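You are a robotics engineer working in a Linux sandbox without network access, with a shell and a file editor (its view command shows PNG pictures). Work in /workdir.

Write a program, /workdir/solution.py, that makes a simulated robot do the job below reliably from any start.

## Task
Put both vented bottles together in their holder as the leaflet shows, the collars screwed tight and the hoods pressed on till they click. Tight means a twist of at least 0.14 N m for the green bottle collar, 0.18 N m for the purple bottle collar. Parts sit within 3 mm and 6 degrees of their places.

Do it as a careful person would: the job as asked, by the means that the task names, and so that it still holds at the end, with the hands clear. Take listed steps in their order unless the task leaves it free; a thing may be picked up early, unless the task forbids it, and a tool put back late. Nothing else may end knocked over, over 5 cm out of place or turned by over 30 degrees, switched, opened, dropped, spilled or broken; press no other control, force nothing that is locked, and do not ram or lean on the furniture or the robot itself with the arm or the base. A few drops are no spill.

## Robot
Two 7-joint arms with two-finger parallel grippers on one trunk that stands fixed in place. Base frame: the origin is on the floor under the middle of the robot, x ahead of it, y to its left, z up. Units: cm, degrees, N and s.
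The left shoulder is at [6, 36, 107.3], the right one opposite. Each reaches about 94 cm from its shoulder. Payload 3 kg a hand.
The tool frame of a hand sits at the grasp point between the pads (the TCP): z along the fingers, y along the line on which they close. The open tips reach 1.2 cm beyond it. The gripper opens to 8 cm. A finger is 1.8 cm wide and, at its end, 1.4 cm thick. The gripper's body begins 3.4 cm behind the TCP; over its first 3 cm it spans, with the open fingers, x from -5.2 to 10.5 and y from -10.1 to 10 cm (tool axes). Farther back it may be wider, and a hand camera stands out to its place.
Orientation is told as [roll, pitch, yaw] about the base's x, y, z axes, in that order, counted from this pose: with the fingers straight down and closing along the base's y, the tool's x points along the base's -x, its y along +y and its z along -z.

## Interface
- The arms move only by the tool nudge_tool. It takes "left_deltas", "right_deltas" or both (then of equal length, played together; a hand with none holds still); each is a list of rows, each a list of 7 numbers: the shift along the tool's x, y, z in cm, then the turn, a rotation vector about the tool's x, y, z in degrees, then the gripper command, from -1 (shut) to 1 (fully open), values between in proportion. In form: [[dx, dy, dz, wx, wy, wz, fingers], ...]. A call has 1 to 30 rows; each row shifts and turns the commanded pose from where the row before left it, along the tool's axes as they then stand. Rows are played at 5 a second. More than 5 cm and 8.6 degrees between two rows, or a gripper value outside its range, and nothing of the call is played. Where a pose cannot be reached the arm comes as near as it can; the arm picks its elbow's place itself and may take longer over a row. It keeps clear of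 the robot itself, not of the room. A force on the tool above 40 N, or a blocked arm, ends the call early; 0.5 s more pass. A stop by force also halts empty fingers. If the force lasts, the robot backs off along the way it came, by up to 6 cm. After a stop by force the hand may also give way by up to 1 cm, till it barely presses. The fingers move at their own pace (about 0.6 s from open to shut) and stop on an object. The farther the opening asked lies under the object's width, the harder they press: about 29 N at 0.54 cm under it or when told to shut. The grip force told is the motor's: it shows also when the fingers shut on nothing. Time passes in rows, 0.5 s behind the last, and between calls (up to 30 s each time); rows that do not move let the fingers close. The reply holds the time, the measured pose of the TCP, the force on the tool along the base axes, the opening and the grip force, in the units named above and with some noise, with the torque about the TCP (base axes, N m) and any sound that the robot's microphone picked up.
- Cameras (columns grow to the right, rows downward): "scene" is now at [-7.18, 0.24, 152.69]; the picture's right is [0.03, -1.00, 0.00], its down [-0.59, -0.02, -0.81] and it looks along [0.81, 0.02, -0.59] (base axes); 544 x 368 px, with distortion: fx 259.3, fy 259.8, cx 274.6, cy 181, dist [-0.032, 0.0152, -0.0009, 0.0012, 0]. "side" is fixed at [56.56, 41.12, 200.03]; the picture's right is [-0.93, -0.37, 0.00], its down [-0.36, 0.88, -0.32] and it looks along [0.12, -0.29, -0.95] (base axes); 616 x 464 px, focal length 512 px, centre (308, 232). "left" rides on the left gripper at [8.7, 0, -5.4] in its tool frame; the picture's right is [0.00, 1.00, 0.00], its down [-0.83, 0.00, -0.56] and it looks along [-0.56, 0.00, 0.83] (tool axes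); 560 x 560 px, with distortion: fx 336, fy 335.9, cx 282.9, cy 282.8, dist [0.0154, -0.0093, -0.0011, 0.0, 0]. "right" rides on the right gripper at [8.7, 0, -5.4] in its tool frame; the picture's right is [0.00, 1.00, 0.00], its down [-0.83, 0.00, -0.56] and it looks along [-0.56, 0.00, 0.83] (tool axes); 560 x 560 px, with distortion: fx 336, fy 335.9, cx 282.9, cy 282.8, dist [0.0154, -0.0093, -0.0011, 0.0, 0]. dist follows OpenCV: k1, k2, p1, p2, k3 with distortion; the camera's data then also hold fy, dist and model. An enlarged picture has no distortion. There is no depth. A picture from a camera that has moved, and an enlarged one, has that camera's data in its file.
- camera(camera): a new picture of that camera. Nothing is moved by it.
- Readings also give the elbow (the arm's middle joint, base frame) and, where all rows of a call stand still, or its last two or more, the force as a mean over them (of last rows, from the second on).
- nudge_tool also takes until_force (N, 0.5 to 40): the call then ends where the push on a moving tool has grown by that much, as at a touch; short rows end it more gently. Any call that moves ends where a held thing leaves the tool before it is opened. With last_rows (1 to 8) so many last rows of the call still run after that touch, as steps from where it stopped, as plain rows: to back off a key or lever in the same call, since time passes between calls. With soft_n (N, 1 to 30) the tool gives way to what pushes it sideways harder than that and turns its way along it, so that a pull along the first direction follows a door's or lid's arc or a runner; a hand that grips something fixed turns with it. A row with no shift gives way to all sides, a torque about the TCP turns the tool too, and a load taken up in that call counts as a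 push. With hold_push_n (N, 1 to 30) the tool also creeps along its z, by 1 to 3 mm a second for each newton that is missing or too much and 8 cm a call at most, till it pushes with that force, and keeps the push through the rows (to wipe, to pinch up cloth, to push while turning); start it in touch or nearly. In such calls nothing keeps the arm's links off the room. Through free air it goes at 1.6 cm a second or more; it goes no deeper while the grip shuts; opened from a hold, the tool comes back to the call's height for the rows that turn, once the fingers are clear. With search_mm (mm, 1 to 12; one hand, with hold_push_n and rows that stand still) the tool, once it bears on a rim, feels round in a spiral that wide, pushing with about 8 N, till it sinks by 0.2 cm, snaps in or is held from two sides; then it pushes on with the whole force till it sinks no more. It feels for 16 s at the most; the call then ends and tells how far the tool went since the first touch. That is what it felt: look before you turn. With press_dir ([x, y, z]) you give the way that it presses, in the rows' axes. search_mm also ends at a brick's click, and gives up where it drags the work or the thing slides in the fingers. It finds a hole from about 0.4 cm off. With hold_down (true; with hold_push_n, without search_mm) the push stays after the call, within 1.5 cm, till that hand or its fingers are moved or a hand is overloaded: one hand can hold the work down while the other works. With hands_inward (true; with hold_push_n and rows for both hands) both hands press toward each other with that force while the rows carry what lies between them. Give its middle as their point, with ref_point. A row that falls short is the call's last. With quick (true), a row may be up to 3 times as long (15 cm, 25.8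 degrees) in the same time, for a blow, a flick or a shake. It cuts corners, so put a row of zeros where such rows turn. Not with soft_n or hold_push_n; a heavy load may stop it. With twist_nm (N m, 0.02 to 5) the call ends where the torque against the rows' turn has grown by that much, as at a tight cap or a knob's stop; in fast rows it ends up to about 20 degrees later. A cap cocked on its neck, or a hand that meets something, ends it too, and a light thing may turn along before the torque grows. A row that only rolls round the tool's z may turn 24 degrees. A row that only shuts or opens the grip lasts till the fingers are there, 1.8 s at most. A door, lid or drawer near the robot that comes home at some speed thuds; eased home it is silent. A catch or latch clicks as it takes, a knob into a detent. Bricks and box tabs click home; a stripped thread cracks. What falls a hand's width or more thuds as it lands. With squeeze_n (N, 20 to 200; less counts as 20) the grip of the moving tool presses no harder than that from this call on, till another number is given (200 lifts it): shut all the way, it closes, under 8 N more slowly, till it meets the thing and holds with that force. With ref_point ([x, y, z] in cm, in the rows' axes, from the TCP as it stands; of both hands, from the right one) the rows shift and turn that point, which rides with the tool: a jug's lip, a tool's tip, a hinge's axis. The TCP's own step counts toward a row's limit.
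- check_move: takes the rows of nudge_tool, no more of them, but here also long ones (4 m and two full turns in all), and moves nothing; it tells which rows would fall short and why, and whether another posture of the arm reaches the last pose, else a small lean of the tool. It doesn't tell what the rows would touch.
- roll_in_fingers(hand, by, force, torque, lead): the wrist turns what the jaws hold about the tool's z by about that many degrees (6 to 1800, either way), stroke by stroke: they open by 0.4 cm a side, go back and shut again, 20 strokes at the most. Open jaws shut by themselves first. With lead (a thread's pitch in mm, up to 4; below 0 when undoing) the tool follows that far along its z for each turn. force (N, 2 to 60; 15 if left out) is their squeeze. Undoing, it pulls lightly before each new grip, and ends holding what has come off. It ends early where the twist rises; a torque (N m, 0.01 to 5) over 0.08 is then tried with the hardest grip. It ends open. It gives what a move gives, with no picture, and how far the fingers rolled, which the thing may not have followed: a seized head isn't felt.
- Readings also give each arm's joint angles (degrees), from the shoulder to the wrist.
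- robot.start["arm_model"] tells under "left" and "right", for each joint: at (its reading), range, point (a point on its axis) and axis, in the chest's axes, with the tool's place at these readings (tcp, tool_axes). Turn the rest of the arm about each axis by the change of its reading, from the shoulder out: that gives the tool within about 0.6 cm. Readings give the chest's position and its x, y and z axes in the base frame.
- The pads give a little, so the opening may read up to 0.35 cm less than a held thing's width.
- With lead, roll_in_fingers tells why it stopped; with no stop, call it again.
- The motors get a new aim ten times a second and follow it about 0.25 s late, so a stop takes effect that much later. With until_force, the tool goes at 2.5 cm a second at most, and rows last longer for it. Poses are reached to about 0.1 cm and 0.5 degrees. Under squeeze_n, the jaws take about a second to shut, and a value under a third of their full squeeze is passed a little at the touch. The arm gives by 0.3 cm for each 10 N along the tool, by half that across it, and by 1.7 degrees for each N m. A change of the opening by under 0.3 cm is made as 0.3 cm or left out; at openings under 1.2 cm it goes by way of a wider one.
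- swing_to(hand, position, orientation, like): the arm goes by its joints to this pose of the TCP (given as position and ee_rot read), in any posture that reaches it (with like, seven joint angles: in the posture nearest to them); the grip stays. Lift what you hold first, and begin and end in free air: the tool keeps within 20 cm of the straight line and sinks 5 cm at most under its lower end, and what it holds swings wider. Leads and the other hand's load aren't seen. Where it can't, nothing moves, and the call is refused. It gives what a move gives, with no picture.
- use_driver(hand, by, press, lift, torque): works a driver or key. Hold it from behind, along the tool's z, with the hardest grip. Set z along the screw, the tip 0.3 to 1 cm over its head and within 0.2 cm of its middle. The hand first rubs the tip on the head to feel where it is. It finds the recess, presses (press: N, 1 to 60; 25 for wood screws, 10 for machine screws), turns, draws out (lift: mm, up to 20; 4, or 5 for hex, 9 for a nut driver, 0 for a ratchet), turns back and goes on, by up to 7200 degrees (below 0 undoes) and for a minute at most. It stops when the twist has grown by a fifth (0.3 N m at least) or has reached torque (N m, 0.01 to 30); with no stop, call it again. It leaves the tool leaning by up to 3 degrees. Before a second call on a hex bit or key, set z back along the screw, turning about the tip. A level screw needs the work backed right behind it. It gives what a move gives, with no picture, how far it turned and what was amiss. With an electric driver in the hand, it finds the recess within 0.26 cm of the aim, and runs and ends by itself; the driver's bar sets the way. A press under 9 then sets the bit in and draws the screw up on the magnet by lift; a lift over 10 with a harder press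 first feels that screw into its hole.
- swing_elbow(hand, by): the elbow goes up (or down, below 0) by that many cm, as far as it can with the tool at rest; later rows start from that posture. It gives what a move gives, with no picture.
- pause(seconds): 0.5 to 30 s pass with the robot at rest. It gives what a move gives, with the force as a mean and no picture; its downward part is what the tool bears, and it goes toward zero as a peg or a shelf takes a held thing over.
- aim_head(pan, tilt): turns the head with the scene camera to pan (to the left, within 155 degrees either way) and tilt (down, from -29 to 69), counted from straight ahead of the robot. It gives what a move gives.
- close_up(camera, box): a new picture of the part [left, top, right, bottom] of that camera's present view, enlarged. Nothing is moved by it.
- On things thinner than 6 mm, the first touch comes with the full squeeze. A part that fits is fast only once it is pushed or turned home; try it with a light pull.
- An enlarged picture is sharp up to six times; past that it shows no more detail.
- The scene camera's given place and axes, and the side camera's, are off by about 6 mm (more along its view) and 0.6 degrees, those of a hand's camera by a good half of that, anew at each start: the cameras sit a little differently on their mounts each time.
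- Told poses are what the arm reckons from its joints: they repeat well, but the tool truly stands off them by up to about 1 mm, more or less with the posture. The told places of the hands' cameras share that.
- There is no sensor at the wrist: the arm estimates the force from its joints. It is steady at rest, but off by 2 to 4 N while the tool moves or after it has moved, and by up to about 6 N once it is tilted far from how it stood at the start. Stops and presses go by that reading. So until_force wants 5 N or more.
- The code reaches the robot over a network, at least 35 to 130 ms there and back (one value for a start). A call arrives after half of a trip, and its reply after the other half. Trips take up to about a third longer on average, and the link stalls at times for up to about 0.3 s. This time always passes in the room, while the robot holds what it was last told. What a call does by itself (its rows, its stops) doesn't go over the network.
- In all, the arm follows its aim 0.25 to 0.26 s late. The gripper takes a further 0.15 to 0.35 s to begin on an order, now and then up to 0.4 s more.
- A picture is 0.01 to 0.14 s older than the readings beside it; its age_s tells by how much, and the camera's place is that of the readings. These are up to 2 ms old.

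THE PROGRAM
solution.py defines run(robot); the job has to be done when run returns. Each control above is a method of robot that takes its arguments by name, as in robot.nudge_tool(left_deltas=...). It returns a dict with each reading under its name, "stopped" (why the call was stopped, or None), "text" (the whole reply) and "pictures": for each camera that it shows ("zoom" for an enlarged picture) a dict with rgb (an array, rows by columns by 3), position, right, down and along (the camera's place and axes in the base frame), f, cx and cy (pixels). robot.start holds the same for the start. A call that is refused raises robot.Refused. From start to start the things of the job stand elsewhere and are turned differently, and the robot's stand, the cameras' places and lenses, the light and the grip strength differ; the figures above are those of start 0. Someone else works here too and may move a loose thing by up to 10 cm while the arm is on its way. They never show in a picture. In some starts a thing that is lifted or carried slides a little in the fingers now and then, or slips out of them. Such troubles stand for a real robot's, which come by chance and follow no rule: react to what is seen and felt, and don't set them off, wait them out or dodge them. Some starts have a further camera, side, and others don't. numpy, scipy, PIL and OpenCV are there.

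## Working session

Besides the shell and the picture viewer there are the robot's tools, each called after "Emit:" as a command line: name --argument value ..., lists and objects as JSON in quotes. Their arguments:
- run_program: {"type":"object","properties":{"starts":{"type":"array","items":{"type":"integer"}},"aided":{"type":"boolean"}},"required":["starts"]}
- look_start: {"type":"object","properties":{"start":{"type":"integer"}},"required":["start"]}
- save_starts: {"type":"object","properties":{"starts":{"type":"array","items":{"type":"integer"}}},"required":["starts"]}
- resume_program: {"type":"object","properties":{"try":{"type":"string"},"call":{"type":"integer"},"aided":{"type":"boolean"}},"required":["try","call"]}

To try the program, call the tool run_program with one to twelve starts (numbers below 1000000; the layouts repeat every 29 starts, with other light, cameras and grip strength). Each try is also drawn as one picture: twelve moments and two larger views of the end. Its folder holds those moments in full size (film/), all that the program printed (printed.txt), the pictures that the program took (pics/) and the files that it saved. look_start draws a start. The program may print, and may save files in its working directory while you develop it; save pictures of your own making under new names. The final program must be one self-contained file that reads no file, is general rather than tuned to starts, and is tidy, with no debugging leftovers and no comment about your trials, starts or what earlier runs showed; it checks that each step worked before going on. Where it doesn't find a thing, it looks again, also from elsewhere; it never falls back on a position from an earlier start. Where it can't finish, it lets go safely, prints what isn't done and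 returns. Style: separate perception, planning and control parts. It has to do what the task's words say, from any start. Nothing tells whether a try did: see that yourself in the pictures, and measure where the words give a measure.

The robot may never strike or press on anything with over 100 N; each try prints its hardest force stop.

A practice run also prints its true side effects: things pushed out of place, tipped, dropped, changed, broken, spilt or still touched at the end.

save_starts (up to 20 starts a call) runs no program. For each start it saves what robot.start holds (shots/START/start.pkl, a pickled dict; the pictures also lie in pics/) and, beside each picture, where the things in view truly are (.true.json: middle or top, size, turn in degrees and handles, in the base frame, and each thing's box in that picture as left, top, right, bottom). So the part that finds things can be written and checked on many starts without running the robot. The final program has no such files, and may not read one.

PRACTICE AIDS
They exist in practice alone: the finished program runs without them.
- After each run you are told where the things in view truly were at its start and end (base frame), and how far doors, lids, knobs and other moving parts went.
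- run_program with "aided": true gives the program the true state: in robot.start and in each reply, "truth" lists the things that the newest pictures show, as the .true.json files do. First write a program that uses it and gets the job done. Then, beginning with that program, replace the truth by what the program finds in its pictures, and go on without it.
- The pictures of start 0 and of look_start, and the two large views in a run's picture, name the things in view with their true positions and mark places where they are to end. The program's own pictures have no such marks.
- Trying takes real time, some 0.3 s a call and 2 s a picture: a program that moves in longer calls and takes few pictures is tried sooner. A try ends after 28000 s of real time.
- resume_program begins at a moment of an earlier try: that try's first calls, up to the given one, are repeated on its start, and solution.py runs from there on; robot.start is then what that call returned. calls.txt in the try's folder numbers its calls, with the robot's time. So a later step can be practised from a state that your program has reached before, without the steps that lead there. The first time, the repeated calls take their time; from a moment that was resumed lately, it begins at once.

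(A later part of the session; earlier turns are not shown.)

```bash
cd /workdir && T=runs/057_start1/trace.txt; grep -v "find_standing\|camera {" $T | grep -A7 "^# found 119\|^# found 150\|^# found 233" | cut -c1-210; grep -v "find_standing\|camera {" $T | grep -A26 "^# found 271" | cut -c1-190;  grep -v "find_standing\|camera {" $T | grep -B3 "out of reach" | tail -4 | cut -c1-400; grep -v "find_standing\|camera {" runs/057_start11/trace.txt | grep -A7 "^# found 270" | cut -c1-190
```

```text
# found 119 green vent [78.3, 32.2, 93.1] q 0.71 err [0.05 0.13 0.02] tilt 77.9/77 dir -65
120 check_move every row is in reach
#     take left [80.85 26.96 94.61] yaw -61 roll -54 lean -30 calls 1
121 l 8  [79.58, 28.63, 108.04] [ 17.  29. -53.] F [-0.8, -0.6, -1.0] Tz -0.27 w 3.5 0.1 j 1 51 28 44 -52 102 -38 
     see_again green vent True err [-0.02  0.13  0.08] tilt 76.2/77 q 0.71 0.0s
#    TRUTH 123 wide vent tube [78.3, 32.2, 93.1] -> [76.5, 31.0, 92.6] tilt 82 yaw 16->45
123 l 6 {'until_force': 10} [80.78, 27.01, 100.65] [ 18.  28. -52.] F [0.4, 1.3, -0.3] Tz 0.19 w 3.5 0.1 j 2 55 27 48 -51 95 -32 STOP stopped in row 6 (left hand): the force on the tool changed by as much as wa
# Trouble: the left hand met something
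--
# found 150 green vent [76.5, 31.0, 92.5] q 0.52 err [ 0.2   0.05 -0.45] tilt 76.7/82 dir -19
151 r 6  [47.99, -37.99, 117.95] [ -0. -16.  -0.] F [1.1, 1.7, -0.3] Tz -0.09 w 2.19 0.1 j -54 -47 39 138 35 69 -31 
152 check_move every row is in reach
#     take left [82.15 29.08 93.69] yaw 164 roll -190 lean 10 calls 2
153 l 27  [84.57, 28.48, 108.17] [-17.   4. 167.] F [0.4, 0.4, 1.2] Tz -0.02 w 3.5 0.1 j -2 50 27 45 -37 84 -175 
     see_again green vent True err [ 0.07  0.08 -0.3 ] tilt 78.4/82 q 0.49 0.1s
#    TRUTH 155 bottle leaflet [91.3, 35.9, 104.3] -> [95.2, 35.6, 104.3] tilt 0 yaw -90->-84
155 l 8 {'until_force': 10} [82.17, 28.93, 98.44] [-15.  -8. 166.] F [0.0, 1.7, -0.6] Tz -0.04 w 3.5 0.0 j -1 58 25 43 -35 90 -178 STOP stopped in row 8 (left hand): the force on the tool changed by as much as 
--
# found 233 green vent [71.5, 40.0, 92.7] q 0.71 err [-0.07  0.09  0.08] tilt 79.6/80 dir -179
234 check_move every row is in reach
#     take left [65.38 40.03 94.02] yaw -179 roll -183 lean -55 calls 1
235 l 23  [67.74, 40.05, 108.06] [  -0.   55. -180.] F [-1.5, 1.8, 0.7] Tz -0.05 w 3.36 0.1 j 41 8 -57 134 -48 -20 -136 
     see_again green vent True err [0.04 0.04 0.15] tilt 80.1/80 q 0.70 0.0s
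237 l 7 {'until_force': 10} [65.58, 40.0, 98.47] [   0.   54. -179.] F [-0.2, 3.7, 0.5] Tz -0.26 w 3.36 0.1 j -23 15 19 143 0 -32 -185 
238 l 1 {'until_force': 10} [65.56, 40.08, 98.53] [   0.   54. -179.] F [-0.9, 3.7, 0.0] Tz -0.28 w 3.36 0.0 j -24 15 19 143 -1 -32 -185 
239 l 1 {'until_force': 10} [65.56, 39.99, 98.51] [   0.   55. -179.] F [-0.6, 3.9, 0.0] Tz -0.14 w 3.36 0.0 j -27 15 23 143 0 -32 -187 
# found 271 purple teat [67.6, -12.8, 92.4] q 0.71 err [-0.09 -0.1  -0.02] tilt 105.2/107 dir 174
272 check_move every row is in reach
#     take right [ 67.77 -12.92  93.03] yaw -6 roll 27 lean 25 calls 1
273 r 6  [64.96, -12.75, 108.17] [  0. -25.  -7.] F [0.3, -0.2, 0.9] Tz -0.16 w 3.5 0.1 j -78 -49 88 114 53 49 -2 
     see_again purple teat True err [-0.16 -0.04  0.01] tilt 106.9/107 q 0.83 0.0s
275 r 8 {'until_force': 10} [67.73, -12.79, 97.54] [ -0. -25.  -6.] F [0.9, 0.8, 0.7] Tz -0.28 w 3.5 0.1 j -89 -53 104 113 61 40 -7 
276 r 1 {'until_force': 10} [67.64, -12.88, 97.69] [  0. -25.  -6.] F [0.5, 2.3, -0.2] Tz -0.34 w 3.5 0.2 j -89 -53 103 113 62 40 -7 
     see_again purple teat True err [-0.17 -0.1  -0.03] tilt 107.0/107 q 0.85 0.0s
278 r 4 {'until_force': 10} [67.72, -12.88, 92.97] [  0. -25.  -6.] F [1.4, 0.4, 0.8] Tz 0.0 w 3.51 0.5 j -92 -55 109 113 66 36 -9 
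     see_again purple teat True err [-0.12 -0.12 -0.1 ] tilt 107.8/108 q 0.69 0.0s
280 r 2 {'until_force': 10} [67.75, -13.08, 93.01] [  0. -25.  -6.] F [1.7, 1.9, 1.0] Tz -0.21 w 3.51 0.1 j -92 -54 109 113 66 36 -10 
#    TRUTH 281 narrow latex teat [67.6, -13.1, 92.5] -> [68.3, -13.3, 93.0] tilt 131 yaw 89->138
281 r 1 {'squeeze_n': 200} [67.74, -13.09, 93.0] [  0. -25.  -6.] F [1.4, 1.9, 0.5] Tz -0.33 w 2.07 2.2 j -92 -54 109 113 66 36 -10 
282 r 2  [67.75, -13.09, 93.01] [  0. -25.  -6.] F [1.2, 1.9, 0.4] Tz -0.34 w 2.05 1.7 j -92 -54 109 113 66 36 -10 STOP stopped in row 1 (right hand): the held thing left the tool; the comma
283 r 2  [67.75, -13.09, 93.01] [  0. -25.  -6.] F [1.4, 1.8, 0.4] Tz -0.34 w 2.05 1.4 j -92 -54 109 113 66 36 -10 
284 r 2  [67.73, -13.07, 95.03] [  0. -25.  -6.] F [2.0, 0.8, -1.2] Tz -0.48 w 2.05 1.2 j -91 -53 107 113 64 37 -9 
285 check_move every row is in reach
#     lay right [ 66.31 -16.72  93.85] yaw 160 roll -142 lean -55 calls 1
286 r 28  [66.29, -16.66, 109.14] [  0.  55. 160.] F [1.2, 1.3, -0.9] Tz -0.64 w 2.05 1.4 j -75 -37 90 130 -10 7 -120 
287 r 14 {'until_force': 8} [66.39, -16.77, 95.55] [ -1.  55. 159.] F [1.2, -0.5, 1.0] Tz -0.28 w 2.05 1.3 j -89 -50 107 132 -8 -6 -108 
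288 r 6 {'until_force': 6} [66.41, -16.7, 94.32] [  0.  55. 160.] F [2.1, 1.0, -0.5] Tz -0.57 w 2.07 1.8 j -90 -52 108 131 -8 -6 -107 STOP stopped in row 6 (right hand): the force on the too
     lower short 0.27 q 0.69 0.0s
289 r 1  [66.33, -16.69, 94.31] [  0.  55. 160.] F [2.5, 0.8, -0.9] Tz -0.54 w 3.36 0.4 j -90 -52 108 131 -8 -6 -107 
# Trouble: the purple teat needs a new grip
290 r 5  [66.27, -16.73, 108.25] [  0.  55. 160.] F [0.9, 2.3, -2.2] Tz -0.55 w 3.36 0.1 j -76 -37 91 130 -15 7 -115 
291 r 26  [63.6, 5.88, 114.17] [  0. -10. -15.] F [1.0, -1.2, -1.0] Tz -0.05 w 3.36 0.1 j -95 -51 100 72 45 84 29 
293 r 7  [65.95, -2.08, 115.4] [ 0. -5. 26.] F [0.0, 2.1, -0.2] Tz -0.31 w 3.36 0.0 j -102 -42 105 76 41 85 -16 
432 l 29  [65.33, 40.2, 109.19] [   1.   55. -179.] F [-0.9, 1.4, 1.0] Tz -0.01 w 2.13 3.1 j -38 0 26 141 -32 -18 -154 
433 l 1  [65.45, 40.21, 109.13] [ -0.  55. 180.] F [-1.1, 1.5, 0.4] Tz -0.01 w 2.13 3.4 j -38 0 26 140 -35 -17 -152 
434 l 14 {'until_force': 8} [65.55, 40.24, 97.86] [ -0.  54. 180.] F [-0.5, 3.0, 1.9] Tz -0.17 w 2.13 3.8 j -31 16 26 143 0 -32 -189  left hand out of reach, approached as far as the arm can: row 12 (row 12: joint 6 at its end (1 is at the shoulder); short by 0.5 cm and 0.0
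# Trouble: a pose was out of reach
# found 270 green vent [68.5, 35.8, 92.7] q 0.74 err [-0.15 -0.1   0.13] tilt 80.0/80 dir 161
271 check_move every row is in reach
#     take left [62.74 37.67 94.13] yaw -19 roll -21 lean 25 calls 1
272 l 4  [60.49, 38.42, 108.1] [  0. -25. -19.] F [-0.8, -1.6, -0.1] Tz 0.15 w 3.38 0.0 j -40 -12 36 135 30 34 -45 
     see_again green vent True err [-0.13 -0.05  0.16] tilt 80.5/80 q 0.74 0.0s
274 l 7 {'until_force': 10} [62.7, 37.77, 98.48] [  0. -25. -20.] F [-0.3, -1.1, 0.1] Tz 0.11 w 3.38 0.0 j -40 3 38 136 20 18 -40 
     see_again green vent True err [-0.08 -0.08  0.09] tilt 80.2/80 q 0.86 0.0s
276 l 4 {'until_force': 10} [62.78, 37.68, 94.15] [ -0. -25. -19.] F [-0.4, -0.2, -0.5] Tz 0.09 w 3.38 0.1 j -38 10 36 138 17 10 -38 
```

```bash
cd /workdir; wc -l src/*.py; ls dev | head -80; ls runs | tail -5
```

```text
   51 src/a_head.py
  309 src/b_model.py
  663 src/c_see.py
  407 src/d_plan.py
  614 src/e_act.py
 2044 total
base.py
data.py
e1.py
e10.py
e11.py
e12.py
e2.py
e3.py
e4.py
e5.py
e6.py
e7.py
e8.py
e9.py
ed.py
fallen.pkl
lib.py
mk.sh
out
p.sh
r.py
rect.py
resume.py
rp.py
sheet.py
src_022
src_043
src_045
src_046
src_050
src_051
src_054
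t1.py
t10.py
t11.py
t12.py
t13.py
t14.py
t15.py
t16.py
t17.py
t18.py
t19.py
t2.py
t20.py
t21.py
t22.py
t23.py
t24.py
t25.py
t26.py
t3.py
t30.py
t31.py
t32.py
t33.py
t34.py
t35.py
t36.py
t37.py
t38.py
t4.py
t5.py
t6.py
t7.py
t8.py
t9.py
tail.py
tw.py
x1.py
x10.py
x11.py
x12.py
x13.py
x14.py
x15.py
x16.py
x17.py
x2.py
x20.py
056_start5
056_start9
057_start1
057_start11
057_start2
```

```bash
cd /workdir; cat src/a_head.py src/b_model.py
```

```text
"""Assembles two vented baby bottles in their twin holder.

Perception fits models of the parts to pictures from the hand cameras.
Planning picks hand attitudes that are in reach and clear of everything seen.
Control carries out the leaflet's steps and checks each before the next.
Units: cm, degrees, N; base frame unless said otherwise.
"""
import copy
from collections import Counter, namedtuple
from contextlib import contextmanager, suppress
from itertools import pairwise, product

import cv2
import numpy as np
from scipy import ndimage
from scipy.spatial.transform import Rotation

AHEAD = np.array([1.0, 0.0, 0.0])
UP = np.array([0.0, 0.0, 1.0])


def unit(v):
    return v / (np.linalg.norm(v, axis=-1, keepdims=True) + 1e-12)


def turned(rotvec):
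    """Rotation matrix of a rotation vector in radians."""
    return Rotation.from_rotvec(rotvec).as_matrix()


def yawed(degrees):
    return turned(np.radians(degrees) * UP)


def angle_between(a, b):
    return float(np.degrees(np.arccos(np.clip(unit(a) @ unit(b), -1, 1))))


def bearing(v):
    return float(np.degrees(np.arctan2(v[1], v[0])))


def swing(a, b):
    """The least rotation that turns direction a into direction b."""
    return turned(unit(np.cross(a, b + [1e-7, 2e-7, 0])) * np.radians(angle_between(a, b)))


class Trouble(Exception):
    """Something did not go as planned."""


# ----------------------------------------------------------------------------
# What the parts and the hand look like
# ----------------------------------------------------------------------------

PIXEL_ORIGIN = 0.5
MOUNT_SLACK = (0.4, 0.4, 0.4, 0.008, 0.008, 0.008)
VIEW_SLACK = (0.04, 0.04, 0.04, 0.001, 0.001, 0.001)
COUNTER_SLACK = 0.1
STANDING = (1.0, 1.0, 0.02, 0.01, 0.01, 0.01)
FLAT = (1.0, 1.0, 0.02, 0.01, 0.01, 8.0)
RESTING = (1.0, 1.0, 0.2, 1.0, 1.0, 0.01)
TUMBLED = (1.0, 1.0, 0.2, 3.0, 3.0, 8.0)
IN_CUP = (1.0, 1.0, 0.15, 0.7, 0.7, 0.01)
IN_HAND = (0.05, 0.1, 0.6, 1.0, 3.0, 0.01)
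SET_ON = (0.3, 0.3, 0.5, 3.0, 3.0, 0.01)
SURE = 0.6
GOOD = 0.4
FAINT = 0.3
WORK_AREA = ((52.0, 90.0), (-58.0, 58.0))

# Hue, its half width, and the saturations at which likeness rises and falls.
PAINTS = {
    "tan": (34, 7, (0.22, 0.36, 1.0, 1.1)),
    "blue": (213, 8, (0.36, 0.48, 1.0, 1.1)),
    "slate": (208, 10, (0.11, 0.18, 0.34, 0.44)),
    "green": (119, 14, (0.27, 0.40, 1.0, 1.1)),
    "purple": (260, 12, (0.30, 0.42, 1.0, 1.1)),
    "green band": (122, 16, (0.10, 0.28, 1.0, 1.1)),
    "purple band": (258, 14, (0.12, 0.28, 1.0, 1.1)),
    "pale green": (118, 18, (0.07, 0.15, 0.34, 0.48)),
    "pale purple": (260, 14, (0.09, 0.17, 0.36, 0.48)),
}


def block(x, y, z):
    """The eight corners of a box given by three ranges."""
    return np.array([[a, b, c] for a in x for b in y for c in z], float)


PAD = np.array([0.0, 0.0, 0.3])

# One finger in tool axes, y counted from its pad, with a margin all round.
FINGER_BLOCKS = [block((-1.0, 1.0), (-0.08, 1.55), (-0.7, 1.3)),
                 np.vstack([block((-1.05, 1.05), (0.3, 1.9), (-0.7, -0.3)),
                            block((-1.3, 1.3), (0.9, 3.5), (-3.6, -2.6))])]


class Piece:
    """A solid of revolution: a closed line of (radius, height) points round an upright axis."""

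    CELL = 0.02

    def __init__(self, profile, at=(0.0, 0.0)):
        self.profile = np.array(profile, float)
        self.at = np.array([*at, 0.0])
        self.radius, self.height = self.profile.max(0)
        self.low = self.profile[:, 1].min()
        self.levels = np.linspace(0, self.height, 60)
        line = np.linspace(self.profile[:-1], self.profile[1:], 20).reshape(-1, 2)
        self.girths = [line[line[:, 1] > level - 0.7, 0].max() for level in self.levels]
        cells = (self.profile + [0, 0.2]) / self.CELL
        self.solid = np.zeros((int(cells[:, 1].max()) + 12, int(cells[:, 0].max()) + 12), np.uint8)
        cv2.fillPoly(self.solid, [np.round(cells * 8).astype(np.int32)], 1, shift=3)
        self.solid = cv2.erode(self.solid, np.ones((5, 5), np.uint8), borderType=cv2.BORDER_REPLICATE)

    def holds(self, points):
        """Which points, in the part's axes, lie inside the material."""
        q = points - self.at
        column = np.minimum(np.hypot(q[..., 0], q[..., 1]) / self.CELL + 0.5, self.solid.shape[1] - 1)
        row = np.clip((q[..., 2] + 0.2) / self.CELL + 0.5, 0, self.solid.shape[0] - 1)
        return self.solid[row.astype(int), column.astype(int)] > 0

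    def hides(self, points, eye):
        """Which points the eye can't see for this piece."""
        way = unit(eye - points)
        to_middle = self.at + UP * (self.low + self.height) / 2 - points
        reach = np.hypot(self.radius, (self.height - self.low) / 2)
        nearest = np.sum(to_middle * way, -1)
        chord = reach ** 2 - np.sum(to_middle ** 2, -1) + nearest ** 2
        half = np.sqrt(np.maximum(chord, 0))
        first = np.maximum(nearest - half, 0.05)
        last = np.minimum(nearest + half, np.linalg.norm(eye - points, axis=-1))
        tried = last > first
        steps = first[tried, None] + (last - first)[tried, None] * np.linspace(0, 1, 72)
        hidden = np.zeros(len(points), bool)
        hidden[tried] = self.holds(points[tried, None] + steps[..., None] * way[tried, None]).any(1)
        return hidden

    def edges(self, eye, spacing):
        """Points on rings and side lines: place, tangent, rank (2 contour, 1 crease, 0 neither), profile index."""
        found = []
        to_eye = eye - self.at
        facing, distance = np.arctan2(to_eye[1], to_eye[0]), np.hypot(*to_eye[:2])
        count = len(self.profile)
        for i, (r, z) in enumerate(self.profile):
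            if r < 0.1:
                continue
            before, after = self.profile[i] - self.profile[i - 1], self.profile[(i + 1) % count] - self.profile[i]
            a = facing + np.linspace(0, 2 * np.pi, max(10, int(2 * np.pi * r / spacing)), endpoint=False)
            ring = np.stack([r * np.cos(a), r * np.sin(a), np.full_like(a, z)], -1)
            along = np.stack([-np.sin(a), np.cos(a), 0 * a], -1)
            sight = np.stack([distance * np.cos(a - facing) - r, np.full_like(a, to_eye[2] - z)], -1)
            contour = (sight @ (before[::-1] * [1, -1])) * (sight @ (after[::-1] * [1, -1])) < 0
            found.append((ring, along, np.where(contour, 2, angle_between(before, after) > 42), np.full(len(a), i + 0.0)))
            if abs(after[1]) < 0.3:
                continue
            slope = after[0] / after[1]
            cosine = (r + slope * (to_eye[2] - z)) / max(distance, 1e-6)
            if abs(cosine) < 1:
                n = max(2, int(np.linalg.norm(after) / spacing))
                share = (np.arange(n) + 0.5) / n
                for a in facing + np.arccos(cosine) * np.array([1, -1]):
                    spread = np.array([[np.cos(a), np.sin(a), 0], [0, 0, 1]])
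                    found.append(((self.profile[i] + share[:, None] * after) @ spread,
                                  np.tile(unit(after @ spread), (n, 1)), np.full(n, 2), i + share))
        points, along, rank, index = (np.concatenate(column) for column in zip(*found))
        return points + self.at, along, rank, index

    def hulls(self):
        """Sets of points whose convex hulls make up the piece."""
        a = np.linspace(0, 2 * np.pi, 48, endpoint=False)
        r, z = self.profile[:, :1], self.profile[:, 1:]
        rings = np.stack([r * np.cos(a), r * np.sin(a), z + 0 * a], -1) + self.at
        return np.concatenate([rings, np.roll(rings, 1, 0)], 1)


class Plate:
    """A flat rectangle with round corners."""

    def __init__(self, length, width, corner, height, inset=0.0):
        self.core = np.array([length / 2 - corner, width / 2 - corner])
        self.corner, self.height, self.inset, self.radius = corner, height, inset, width / 2

    def border(self, spacing):
        """Points round the foot of the plate and the outward directions there."""
        points, outward = [], []
        for quarter, signs in enumerate([(1, 1), (-1, 1), (-1, -1), (1, -1)]):
            a = (quarter + np.linspace(0, 1, 2 + int(1.6 * self.corner / spacing))) * np.pi / 2
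            arc = np.stack([np.cos(a), np.sin(a)], -1)
            length = 2 * self.core[quarter % 2]
            run = np.arange(spacing, length, spacing)[:, None] * [-arc[-1, 1], arc[-1, 0]]
            bend = self.core * signs + self.corner * arc
            points += [bend, bend[-1] + run]
            outward += [arc, np.tile(arc[-1], (len(run), 1))]
        return (np.pad(np.vstack(v), ((0, 0), (0, 1))) for v in (points, outward))

    def beyond(self, points):
        """How far points lie outside the border, seen from above; inside is negative."""
        q = np.abs(points[..., :2]) - self.core
        return np.linalg.norm(np.maximum(q, 0), axis=-1) + np.minimum(q.max(-1), 0) - self.corner

    def hides(self, points, eye):
        return np.zeros(len(points), bool)

    def edges(self, eye, spacing):
        points, outward = self.border(2 * spacing)
        far = np.sum((eye - points) * outward, -1) < 0
        points = np.where(far[:, None], points + self.height * UP, points - self.inset * outward)
        return points, np.cross(UP, outward), np.zeros(len(far), int), -1.0 - far

    def hulls(self):
        points, outward = self.border(1.0)
        return np.vstack([points - self.inset * outward, points + self.height * UP])[None]


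class Shape:
    """A kind of thing: its pieces and paint.

    mark is the height and radius of the painted bulk. band names the two profile
    points between which alone a clear bottle is painted.
    """

    def __init__(self, pieces, paint, mark, band=None):
        self.pieces, self.paint, self.mark, self.band = pieces, paint, mark, band
        self.radius = max(p.radius for p in pieces)
        self.height = max(p.height for p in pieces)


def bottle_shape(neck, height, colour):
    body = neck + 0.6
    profile = [(0, 0), (body - 0.2, 0), (body, 0.2), (body + 0.03, height - 3.83), (body + 0.04, height - 3.13),
               (neck, height - 1.9), (neck, height), (0, height)]
    return Shape([Piece(profile)], colour + " band", (height - 4.0, body), band=(3, 4))


def vent_shape(neck, length, tube):
    """The vent, with its tube or, where that is hidden, without."""
    knob = neck - 1.05
    stem = [(0, 0), (0.38, 0), (0.38, length - 2.4)] if tube else [(0, length - 2.4)]
    head = [(neck - 0.72, length - 2.4), (neck - 0.38, length - 1.9), (neck - 0.38, length - 1.5), (neck, length - 1.5),
            (neck, length - 1.3), (knob, length - 1.3), (knob, length - 0.25), (knob - 0.2, length), (0, length)]
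    return Shape([Piece(stem + head)], "blue", (length - 1.3, neck))


def teat_shape(neck):
    profile = [(0, 0), (neck, 0), (neck, 0.25), (neck - 0.55, 0.25), (neck - 0.55, 1.5), (neck - 0.85, 2.0),
               (0.6, 2.5), (0.52, 3.0), (0.62, 3.5), (0.5, 3.9), (0, 4.1)]
    return Shape([Piece(profile)], "tan", (1.2, neck))


def collar_shape(neck, colour):
    profile = [(neck + 0.15, 0), (neck + 0.5, 0), (neck + 0.5, 1.6), (neck + 0.15, 1.6), (neck + 0.15, 2.1),
               (neck + 0.05, 2.2), (neck - 0.46, 2.2), (neck - 0.46, 1.6), (neck + 0.1, 1.55)]
    return Shape([Piece(profile)], colour, (1.2, neck + 0.5))


def hood_shape(neck, colour):
    profile = [(0, 0), (neck + 0.48, 0), (neck + 0.48, 2.17), (neck - 0.21, 4.16), (neck - 0.61, 4.46), (0, 4.46)]
    return Shape([Piece(profile)], "pale " + colour, (2.2, neck + 0.5))


def holder_shape():
    cups = [Piece([(bore, CUP_FLOOR + 0.05), (bore + 0.58, CUP_FLOOR + 0.05), (bore + 0.58, 3.59), (bore + 0.19, 3.64),
                   (bore, 3.2)], at=(along, 0)) for bore, along in ((2.9, -CUP_APART / 2), (2.4, CUP_APART / 2))]
    return Shape([Plate(18.95, 8.32, 2.6, 0.75, 0.05), *cups], "tan", (1.8, 6.0))


def rack_shape(post_at, post_height):
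    post = Piece([(0, RACK_FLOOR), (0.82, RACK_FLOOR), (0.82, post_height), (0, post_height)], at=post_at)
    return Shape([Plate(24.95, 17.0, 1.5, 1.15, 0.2), post], "slate", (0.5, 9.0))


class Part:
    """One part of a kit and how it is handled.

    A grip is a height above the part's foot and the part's width there. hold and width are
    the grip in use: the first, or another where a fallen part can't be taken by that.
    seat is the height of its foot above the bottle's when set on, and clear how far it
    has to rise from there to be free. body is where it was last seen, sureness how
    clearly it was found there, home where it was last taken from and taken with which pose.
    """

    def __init__(self, kit, kind, shape, grips, seat, clear, held_shape=None):
        self.kit, self.kind, self.shape, self.held_shape = kit, kind, shape, held_shape or shape
        self.grips, self.seat, self.clear = grips, seat, clear
        self.hold, self.width = grips[0]
        self.name = f"{kit.colour} {kind}"
        self.body = self.home = self.taken = None
        self.sureness = 0.0
        self.placed = self.fastened = False
        self.turned = 0.0

    @property
    def needs_fastening(self):
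        return self.kind in ("collar", "hood")

    @property
    def done(self):
        return self.placed and (self.fastened or not self.needs_fastening)

    def mislay(self):
        """Forgets where the part is and how it was gripped."""
        self.body, self.placed, self.fastened = None, False, False
        self.hold, self.width = self.grips[0]


class Kit:
    """The parts of one bottle, in the leaflet's order, and their rack."""

    def __init__(self, colour, neck, height, tight, cup, post_at):
        self.colour, self.tight, self.cup = colour, tight, np.array([cup, 0, CUP_FLOOR])
        length = height - 1.9
        self.bottle = Part(self, "bottle", bottle_shape(neck, height, colour),
                           [(height - 0.7, 2 * neck), (height / 2, 2 * neck + 1.2)], 0.0, 2.9)
        self.vent = Part(self, "vent", vent_shape(neck, length, False),
                         [(length + 0.1, 2 * neck - 2.1), (length - 3.8, 0.76), (length - 5.8, 0.76)],
                         3.4, height - 3.4, vent_shape(neck, length, True))
        self.teat = Part(self, "teat", teat_shape(neck), [(1.65, 2 * neck - 1.1), (0.15, 2 * neck)], height + 0.2, 1.3)
        self.collar = Part(self, "collar", collar_shape(neck, colour), [(1.85, 2 * neck + 1.0)], height - 0.7, 4.8)
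        self.hood = Part(self, "hood", hood_shape(neck, colour), [(1.8, 2 * neck + 0.96)], height + 0.5, 3.6)
        self.parts = [self.bottle, self.vent, self.teat, self.collar, self.hood]
        self.rack_shape = rack_shape(post_at, height - 3.4)
        self.rack = None
        self.tried = []

    def turning_point(self):
        """Where the pads hold the collar to turn it, with the palm just clear of the teat."""
        return self.bottle.body.at(self.bottle.shape.height + 0.85)


def make_kits():
    """The short bottle comes first at each step, since the tall one would stand in the hand's way."""
    return [Kit("purple", 1.7, 10.5, 0.18, cup=CUP_APART / 2, post_at=(8.5, 4.5)),
            Kit("green", 2.2, 13.5, 0.14, cup=-CUP_APART / 2, post_at=(-8.5, 4.5))]


COUNTER = 91.0
RACK_FLOOR = 0.4
VENT_ON_POST = 1.3
CUP_FLOOR = 0.8
CUP_APART = 10.35
CUP_WIDTH = 5.96
CUP_HOLD = np.array([CUP_APART / 2, 0.0, 2.6])
THREAD = 540
SCREWED_DOWN = 0.5
SQUASH = {"bottle": 0.97, "vent": 0.975, "collar": 1.0, "hood": 1.0}
HOLDER = holder_shape()

# The tilts at which a part that has fallen comes to rest, the likeliest first,
# and the tilt from which it falls back onto its foot.
FALLEN = {"bottle": (90,), "vent": (80,), "teat": (112, 95, 15), "collar": (90, 180, 160, 15),
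          "hood": (100, 88, 180, 162, 140, 15)}
RIGHTS_ITSELF = {"bottle": 12, "vent": -1, "teat": 35, "collar": 35, "hood": 28}

# How far aside, too high and askew a part may look and still count as in its place.
SEATED = {"bottle": (0.45, 0.3, 6), "vent": (0.45, 0.3, 6), "teat": (0.45, 0.35, 8),
          "collar": (1.0, 0.75, 10), "hood": (0.6, 0.6, 8)}
```

```bash
cd /workdir; cat src/c_see.py | head -420
```

```text
# ----------------------------------------------------------------------------
# Perception
# ----------------------------------------------------------------------------

class Mount:
    """What is known of one camera: how it truly sits (shift and turn in its own axes) and its white."""

    def __init__(self, picture):
        self.offset = np.zeros(6)
        tones = np.asarray(picture["rgb"], float)[::4, ::4].reshape(-1, 3)
        level = tones.mean(1)
        tones = tones[(level > np.percentile(level, 55)) & (tones.max(1) < 253)]
        tints = tones / tones.mean(1, keepdims=True)
        self.white = np.median(tints, 0)
        for width in (0.08, 0.04, 0.03):
            weights = np.exp(-0.5 * np.sum((tints - self.white) ** 2, 1) / width ** 2) + 1e-9
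            self.white = weights @ tints / weights.sum()


class View:
    """One picture and the place of its camera."""

    def __init__(self, picture, mount, hand=None):
        self.rgb = np.asarray(picture["rgb"])
        self.mount = mount
        self.wobble = np.zeros(6)
        self.told_place = np.array(picture["position"], float)
        axes = np.array([picture[k] for k in ("right", "down", "along")], float).T
        self.told_axes = Rotation.from_matrix(axes).as_matrix()
        self.focal = np.array([picture["f"], picture.get("fy", picture["f"])], float)
        self.centre = np.array([picture["cx"], picture["cy"]], float) - PIXEL_ORIGIN
        self.dist = np.array(picture.get("dist", np.zeros(5)), float)
        self.size = np.array(self.rgb.shape[1::-1])
        self.hand = hand
        self.tone = cv2.GaussianBlur(self.rgb.astype(np.float32), (0, 0), 0.7)
        self.paints = {}
        self.update()
        self.blind = self._finger_mask()

    def update(self):
        offset = self.mount.offset + self.wobble
        self.place = self.told_place + self.told_axes @ offset[:3]
        self.axes = self.told_axes @ turned(offset[3:])

    def project(self, points):
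        local = (points - self.place) @ self.axes
        xy = np.clip(local[..., :2] / np.maximum(local[..., 2:], 0.5), -1.4, 1.4)
        x, y = xy[..., 0], xy[..., 1]
        k1, k2, p1, p2, k3 = self.dist
        rr = x * x + y * y
        gain = 1 + rr * (k1 + rr * (k2 + rr * k3))
        bent = np.stack([x * gain + 2 * p1 * x * y + p2 * (rr + 2 * x * x),
                         y * gain + p1 * (rr + 2 * y * y) + 2 * p2 * x * y], -1)
        return bent * self.focal + self.centre

    def scale(self, point):
        """Pixels per cm at this point."""
        return self.focal[0] / max((point - self.place) @ self.axes[:, 2], 2.0)

    def shows(self, pixels, margin=3):
        """Which pixels lie in the picture and beside the fingers."""
        inside = np.all((pixels > margin) & (pixels < self.size - 1 - margin), -1)
        at = np.clip(pixels, 0, self.size - 1).astype(int)
        return inside & (self.blind[at[..., 1], at[..., 0]] == 0)

    def _finger_mask(self):
        mask = np.zeros(self.rgb.shape[:2], np.uint8)
        if self.hand is not None:
            pose, opening = self.hand
            for side in (1, -1):
                for block in FINGER_BLOCKS:
                    corners = (block + [0, opening / 2, 0]) * [1, side, 1]
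                    pixels = self.project(pose.world(corners))
                    cv2.fillConvexPoly(mask, cv2.convexHull(pixels.astype(np.int32)), 1)
        return mask


def sample(image, pixels):
    """Bilinear values of an image at an array of pixels."""
    flat = pixels.reshape(-1, 2).astype(np.float32)
    count = len(flat)
    flat = np.vstack([flat, np.zeros((1024 - count % 1024, 2), np.float32)]).reshape(-1, 1024, 2)
    values = cv2.remap(image, flat, None, cv2.INTER_LINEAR, borderMode=cv2.BORDER_REPLICATE)
    return values.reshape(-1, *image.shape[2:])[:count].reshape(pixels.shape[:-1] + image.shape[2:])


def ramp(value, zero, one):
    return np.clip((value - zero) / (one - zero), 0, 1)


def paint_map(view, paint):
    """How much each pixel looks like this paint, from 0 to 1."""
    if not view.paints:
        view.paints["hsv"] = cv2.split(cv2.cvtColor(view.tone / view.mount.white.astype(np.float32), cv2.COLOR_RGB2HSV))
    if paint not in view.paints:
        hue, saturation, value = view.paints["hsv"]
        middle, width, (a, b, c, d) = PAINTS[paint]
        likeness = ramp(np.abs(hue - middle), 2 * width, width) * ramp(saturation, a, b) * ramp(saturation, d, c)
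        view.paints[paint] = (likeness * ramp(value, 12, 25)).astype(np.float32)
    return view.paints[paint]


class Body:
    """A thing of a known shape: where the middle of its foot is and how it is turned."""

    def __init__(self, shape, place, axes=None):
        self.shape = shape
        self.place = np.array(place, float)
        self.axes = np.eye(3) if axes is None else np.array(axes, float)

    @property
    def axis(self):
        return unit(self.axes[:, 2])

    @property
    def tilt(self):
        return angle_between(self.axis, UP)

    @property
    def toppled(self):
        return self.tilt > 30

    @property
    def middle(self):
        """The middle of the painted bulk, which pictures pin down best."""
        return self.at(self.shape.mark[0])

    def at(self, height):
        """The point on the axis at this height above the foot."""
        return self.place + height * self.axis

    def local(self, points):
        return (points - self.place) @ np.linalg.inv(self.axes).T

    def world(self, points):
        return self.place + points @ self.axes.T

    def hull(self):
        """Points round the body's first piece."""
        return self.world(self.shape.pieces[0].hulls()[:, :48].reshape(-1, 3))

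    def beyond(self, point):
        """How far a point lies outside the plate on which this body stands."""
        return self.shape.pieces[0].beyond(self.local(point))

    def carried(self, source, target):
        """This body after the motion that takes the pose source to the pose target."""
        turn = Rotation.from_matrix(target.axes @ source.axes.T).as_matrix()
        return Body(self.shape, target.place + turn @ (self.place - source.place), turn @ self.axes)

    def swung(self, turn, pivot):
        return Body(self.shape, pivot + turn @ (self.place - pivot), turn @ self.axes)

    def reshaped(self, shape, across=UP, share=1.0):
        """A round body of this shape in the same place, squashed along across to this share of its width."""
        squash = np.eye(3) - (1 - share) * np.outer(across, across)
        return Body(shape, self.place, squash @ swing(UP, self.axis))

    def hides(self, points, eye):
        points, eye = self.local(points), self.local(eye)
        return np.any([piece.hides(points, eye) for piece in self.shape.pieces], 0)


def shifted(body, shift):
    return Body(body.shape, body.place + shift, body.axes)


class Outline:
    """The edges of a body that a view should show.

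    points are in the body's axes and normals in the picture's. Where border is
    set, the body's paint ends at the edge and the normal points away from it.
    """

    def __init__(self, body, view, others=(), spacing=5.0):
        self.body, self.view = body, view
        shape, eye = body.shape, body.local(view.place)
        self.scale = scale = view.scale(body.middle)
        self.blur = max(1.0, scale / 25)
        columns = zip(*(piece.edges(eye, min(spacing / scale, 0.45)) for piece in shape.pieces))
        points, along, rank, index = (np.concatenate(column) for column in columns)
        world = body.world(points)
        pixels = view.project(world)
        seen = view.shows(pixels)
        seen[seen] = ~body.hides(world[seen], view.place)
        self.share_in_view = view.shows(pixels).mean()
        own = max(seen.sum(), 1)
        for other in others:
            seen[seen] = ~other.hides(world[seen], view.place)
        self.share_in_view *= seen.sum() / own
        points, along, rank, index, world, pixels = (v[seen] for v in (points, along, rank, index, world, pixels))
        tangents = unit(view.project(world + 0.02 * along @ body.axes.T) - pixels)
        normals = tangents[:, ::-1] * [1, -1]
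        outward = np.zeros(len(points))
        if len(points):
            cover = self._silhouette()
            outward = sample(cover, pixels - 1.5 * normals) - sample(cover, pixels + 1.5 * normals)
        border = np.abs(outward) > 0.6
        keep = border | (rank > 0)
        trust = np.ones(len(points))
        if shape.band:
            low, high = shape.band
            facing = np.sum((eye - points)[:, :2] * points[:, :2], -1) > 0
            rising = np.sign(np.sum((view.project(world + 0.1 * body.axis) - pixels) * normals, -1))
            ends = (index > low) & (index < high)
            outward = np.where(ends, outward, facing * rising * ((index == high) * 1.0 - (index == low)))
            border = outward != 0
            keep |= border
            trust = np.where(border, 1 + 2 * ends, np.where(index % 1 == 0, 0.15, 0.04))
        apart = pixels[:, None] - pixels
        across, lengthwise = (np.abs(np.sum(apart * v[:, None], -1)) for v in (normals, tangents))
        crowded = (across < 3 * self.blur) & (lengthwise < 0.6 * spacing) & (np.abs(index[:, None] - index) >= 1)
        keep &= border | ~(crowded & keep & (rank + border >= rank[:, None])).any(1)
        normals *= np.where(outward < 0, -1, 1)[:, None]
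        self.points, self.normals, self.border, self.trust = points[keep], normals[keep], border[keep], trust[keep]
        self.found = np.zeros((len(self.points), 2))
        self.weights = np.zeros(len(self.points))

    def _silhouette(self):
        cover = np.zeros(self.view.rgb.shape[:2], np.uint8)
        for piece in self.body.shape.pieces:
            for pixels in np.round(self.view.project(self.body.world(piece.hulls())) * 16).astype(np.int32):
                cv2.fillConvexPoly(cover, cv2.convexHull(pixels), 1, shift=4)
        return cover.astype(np.float32)

    def pixels(self):
        return self.view.project(self.body.world(self.points))

    def misses(self):
        """How far, in pixels, the edges found lie from the model's."""
        return np.sum((self.found - self.pixels()) * self.normals, -1)

    def find_edges(self, reach):
        """Looks along each normal for the best step in colour within reach (pixels)."""
        if not len(self.points):
            return
        step = 0.5
        offsets = np.arange(-np.ceil(reach) - 2, np.ceil(reach) + 2.1, step)
        pixels, normals = self.pixels(), self.normals
        rays = pixels[:, None] + offsets[:, None] * normals[:, None]
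        sideways = (normals[:, ::-1] * [1, -1])[:, None]
        tone = sum(sample(self.view.tone, rays + k * sideways) for k in (-1.5, 0, 1.5)) / 3
        change = np.linalg.norm(tone[:, 3:] - tone[:, :-3], axis=-1) / (tone.mean((1, 2))[:, None] + 40)
        offsets = (offsets[3:] + offsets[:-3]) / 2
        peak = np.zeros(change.shape, bool)
        peak[:, 1:-1] = (change[:, 1:-1] >= change[:, :-2]) & (change[:, 1:-1] > change[:, 2:])
        merit = peak * np.sqrt(change) * np.exp(-0.5 * (offsets / reach) ** 2) * (np.abs(offsets) <= reach + 0.5)
        if self.border.any() and reach > 2:
            paint = sample(paint_map(self.view, self.body.shape.paint), rays)
            paint = ndimage.shift(paint, (0, 3), order=0, mode="nearest") - ndimage.shift(paint, (0, -3), order=0, mode="nearest")
            merit *= np.where(self.border[:, None], 0.3 + np.maximum(paint[:, 1:-2], 0), 1)
        best = np.clip(merit.argmax(1), 1, len(offsets) - 2)
        rows = np.arange(len(best))
        a, b, c = (change[rows, best + k] for k in (-1, 0, 1))
        shift = np.clip(0.5 * (a - c) / np.minimum(a - 2 * b + c, -1e-6), -1, 1)
        self.found = pixels + (offsets[best] + step * shift)[:, None] * normals
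        self.weights = (merit.max(1) > 0) * np.clip((b - 0.02) / 0.1, 0, 1)

    def across(self, image, chosen, shifts):
        """For each shift of the body, the image just inside and just outside a sample of the chosen edges."""
        chosen = np.flatnonzero(chosen)
        chosen = chosen[::1 + len(chosen) // 70]
        pixels = self.view.project(self.body.world(self.points[chosen]) + shifts[:, None])
        aside = self.normals[chosen] * max(1.5, 0.13 * self.scale)
        return sample(image, pixels - aside), sample(image, pixels + aside), self.view.shows(pixels)

    def contrast(self, shifts):
        """For each shift of the body, the paint inside less the paint outside its border."""
        inner, outer, shown = self.across(paint_map(self.view, self.body.shape.paint), self.border, shifts)
        return np.mean((inner - outer) * shown, 1)

    def sharpness(self, shifts):
        """For each shift of the body, the share of its edges that lie on a step in colour."""
        inner, outer, shown = self.across(self.view.tone, self.trust > 0.1, shifts)
        steps = np.linalg.norm(inner - outer, axis=-1) / ((inner + outer).mean(-1) / 2 + 40)
        return np.mean(np.minimum(steps / 0.3, 1) * shown, 1)

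    def rates(self, pivot):
        """Change of each miss with a shift and a turn of the body, and of the camera in its own axes."""
        world = self.body.world(self.points)
        pixels = self.view.project(world)
        pull = np.stack([np.sum((self.view.project(world + 1e-3 * e) - pixels) * self.normals, -1)
                         for e in np.eye(3)], -1) * 1e3
        of_body = np.hstack([pull, np.cross(world - pivot, pull)])
        of_camera = -np.hstack([pull @ self.view.axes, np.cross(world - self.view.place, pull) @ self.view.axes])
        return of_body, of_camera


class Fit:
    """Moves bodies till their edges lie on those in the views.

    A slack tells how far a body is expected to shift (cm) and turn (degrees) along the
    base's axes and about its middle or, if it is held, along and about those of the pose grip.
    With calibrate, the camera's mount and a common height are fitted too.
    """

    def __init__(self, bodies, views, slacks, others=(), grip=None, calibrate=False):
        self.bodies, self.views, self.others, self.grip, self.calibrate = bodies, views, others, grip, calibrate
        self.frame = np.eye(3) if grip is None else grip.axes
        spread = [np.concatenate([slack[:3], np.radians(slack[3:])]) for slack in slacks]
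        if calibrate:
            spread += [VIEW_SLACK] * len(views) + [MOUNT_SLACK, [COUNTER_SLACK]]
        self.stiffness = 1 / np.concatenate(spread) ** 2
        self.moved = np.zeros(len(self.stiffness))
        self.outlines = []
        if calibrate:
            self.moved[-7:-1] = views[0].mount.offset

    def run(self, reaches=(4, 2.5, 1.5, 1.5)):
        for reach in reaches:
            outlines = [Outline(body, view, [b for b in (*self.bodies, *self.others) if b is not body])
                        for body in self.bodies for view in self.views]
            self.outlines = [outline for outline in outlines if len(outline.points) >= 6]
            for _ in range(2):
                for outline in self.outlines:
                    outline.find_edges(reach * outline.blur)
                self.step(0.35 * reach)
                self.step(0.35 * reach)
        return self

    def pivot(self, body):
        return body.middle if self.grip is None else self.grip.place

    def step(self, tolerance):
        """One Gauss-Newton step; edges that miss by much more than tolerance (pixels) count little."""
        normal, side = np.diag(self.stiffness), -self.stiffness * self.moved
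        for outline in self.outlines:
            misses = outline.misses()
            weights = outline.weights / (1 + (misses / outline.blur / tolerance) ** 2) ** 2
            weights *= outline.trust * min(1, 60 / outline.trust.sum()) / (0.4 * outline.blur) ** 2
            of_body, of_camera = outline.rates(self.pivot(outline.body))
            rates = np.zeros((len(misses), len(self.moved)))
            first = 6 * self.bodies.index(outline.body)
            rates[:, first:first + 6] = np.hstack([of_body[:, :3] @ self.frame, of_body[:, 3:] @ self.frame])
            if self.calibrate:
                first = 6 * (len(self.bodies) + self.views.index(outline.view))
                rates[:, first:first + 6] = rates[:, -7:-1] = of_camera
                rates[:, -1] = of_body[:, 2]
            normal += rates.T @ (rates * weights[:, None])
            side += rates.T @ (weights * misses)
        change = np.linalg.solve(normal, side)
        self.moved += change
        for body, own in zip(self.bodies, change[:6 * len(self.bodies)].reshape(-1, 6)):
            swung = body.swung(turned(self.frame @ own[3:]), self.pivot(body))
            body.place, body.axes = swung.place + self.frame @ own[:3] + self.calibrate * change[-1] * UP, swung.axes
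        if self.calibrate:
            self.views[0].mount.offset = self.moved[-7:-1].copy()
            for view, wobble in zip(self.views, self.moved[6 * len(self.bodies):-7].reshape(-1, 6)):
                view.wobble = wobble.copy()
                view.update()

    def quality(self, body):
        """From 0 to 1: how well edges and paint bear the body out, in the views that show it."""
        marks, weights = [], []
        for outline in self.outlines:
            if outline.body is body and outline.border.sum() >= 8:
                near = np.exp(-0.5 * (outline.misses() / outline.blur / 0.8) ** 2) * np.sqrt(outline.weights)
                paint = outline.contrast(np.zeros((1, 3)))[0]
                support = (np.average(near, weights=np.sqrt(outline.trust)) + near[outline.border].mean()) / 2
                marks.append(support * np.sqrt(max(paint, 0)))
                weights.append(outline.share_in_view)
        return float(np.dot(marks, weights) / max(sum(weights), 0.4))


def first_of(option):
    return option[0]


def second(pair):
    return pair[1]


def grid(*ranges, step):
    """All shifts within these half widths along x, y and z."""
    axes = [np.arange(-round(r / step), round(r / step) + 1) * step for r in ranges]
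    return np.stack(np.meshgrid(*axes, indexing="ij"), -1).reshape(-1, 3)


def tipped(tilt, step):
    """Axes that are tilted so far, toward directions this many degrees apart."""
    return [yawed(yaw) @ turned([0, np.radians(tilt), 0]) for yaw in range(0, 360, step)]


def best_shift(body, views, shifts, others=()):
    """The body moved by that one of the shifts at which its paint and edges stand out most, and by how much."""
    outlines = [outline for outline in (Outline(body, view, others) for view in views) if outline.border.sum() >= 6]
    if not outlines:
        return body, 0.0
    shares = np.array([outline.share_in_view for outline in outlines])
    shares /= max(shares.sum(), 0.5)
    paint = shares @ [outline.contrast(shifts) for outline in outlines]
    chosen = np.argsort(-paint)[:150]
    shifts, paint = shifts[chosen], np.maximum(paint[chosen], 0)
    score = np.sqrt(paint) * (shares @ [outline.sharpness(shifts) for outline in outlines])
    best = np.argmax(score - 0.015 * np.linalg.norm(shifts, axis=1))
    return Body(body.shape, body.place + shifts[best], body.axes), score[best]


def paint_spots(paint, views, height, radius, count=4):
    """Places at this height where a patch of about this radius and paint shows, the clearest first."""
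    cell = 0.4
    x, y = np.meshgrid(np.arange(*WORK_AREA[0], cell), np.arange(*WORK_AREA[1], cell), indexing="ij")
    points = np.stack([x, y, np.full_like(x, height)], -1)
    total, seen = np.zeros(x.shape), np.zeros(x.shape)
    for view in views:
        pixels = view.project(points)
        shown = view.shows(pixels)
        total, seen = total + sample(paint_map(view, paint), pixels) * shown, seen + shown
    mean = total / np.maximum(seen, 1)
    patch = ndimage.gaussian_filter(mean, 0.6 * radius / cell) - ndimage.gaussian_filter(mean, 1.5 * radius / cell)
    peaks = (patch == ndimage.maximum_filter(patch, int(2 * radius / cell))) & (patch > 0.02)
    return points[peaks][np.argsort(-patch[peaks])[:count]]


def fitted(guess, views, slack, others=(), grip=None):
    """A copy of a guess fitted by its edges, and its quality."""
    body = copy.copy(guess)
    return body, Fit([body], views, [slack], others, grip).run().quality(body)
```

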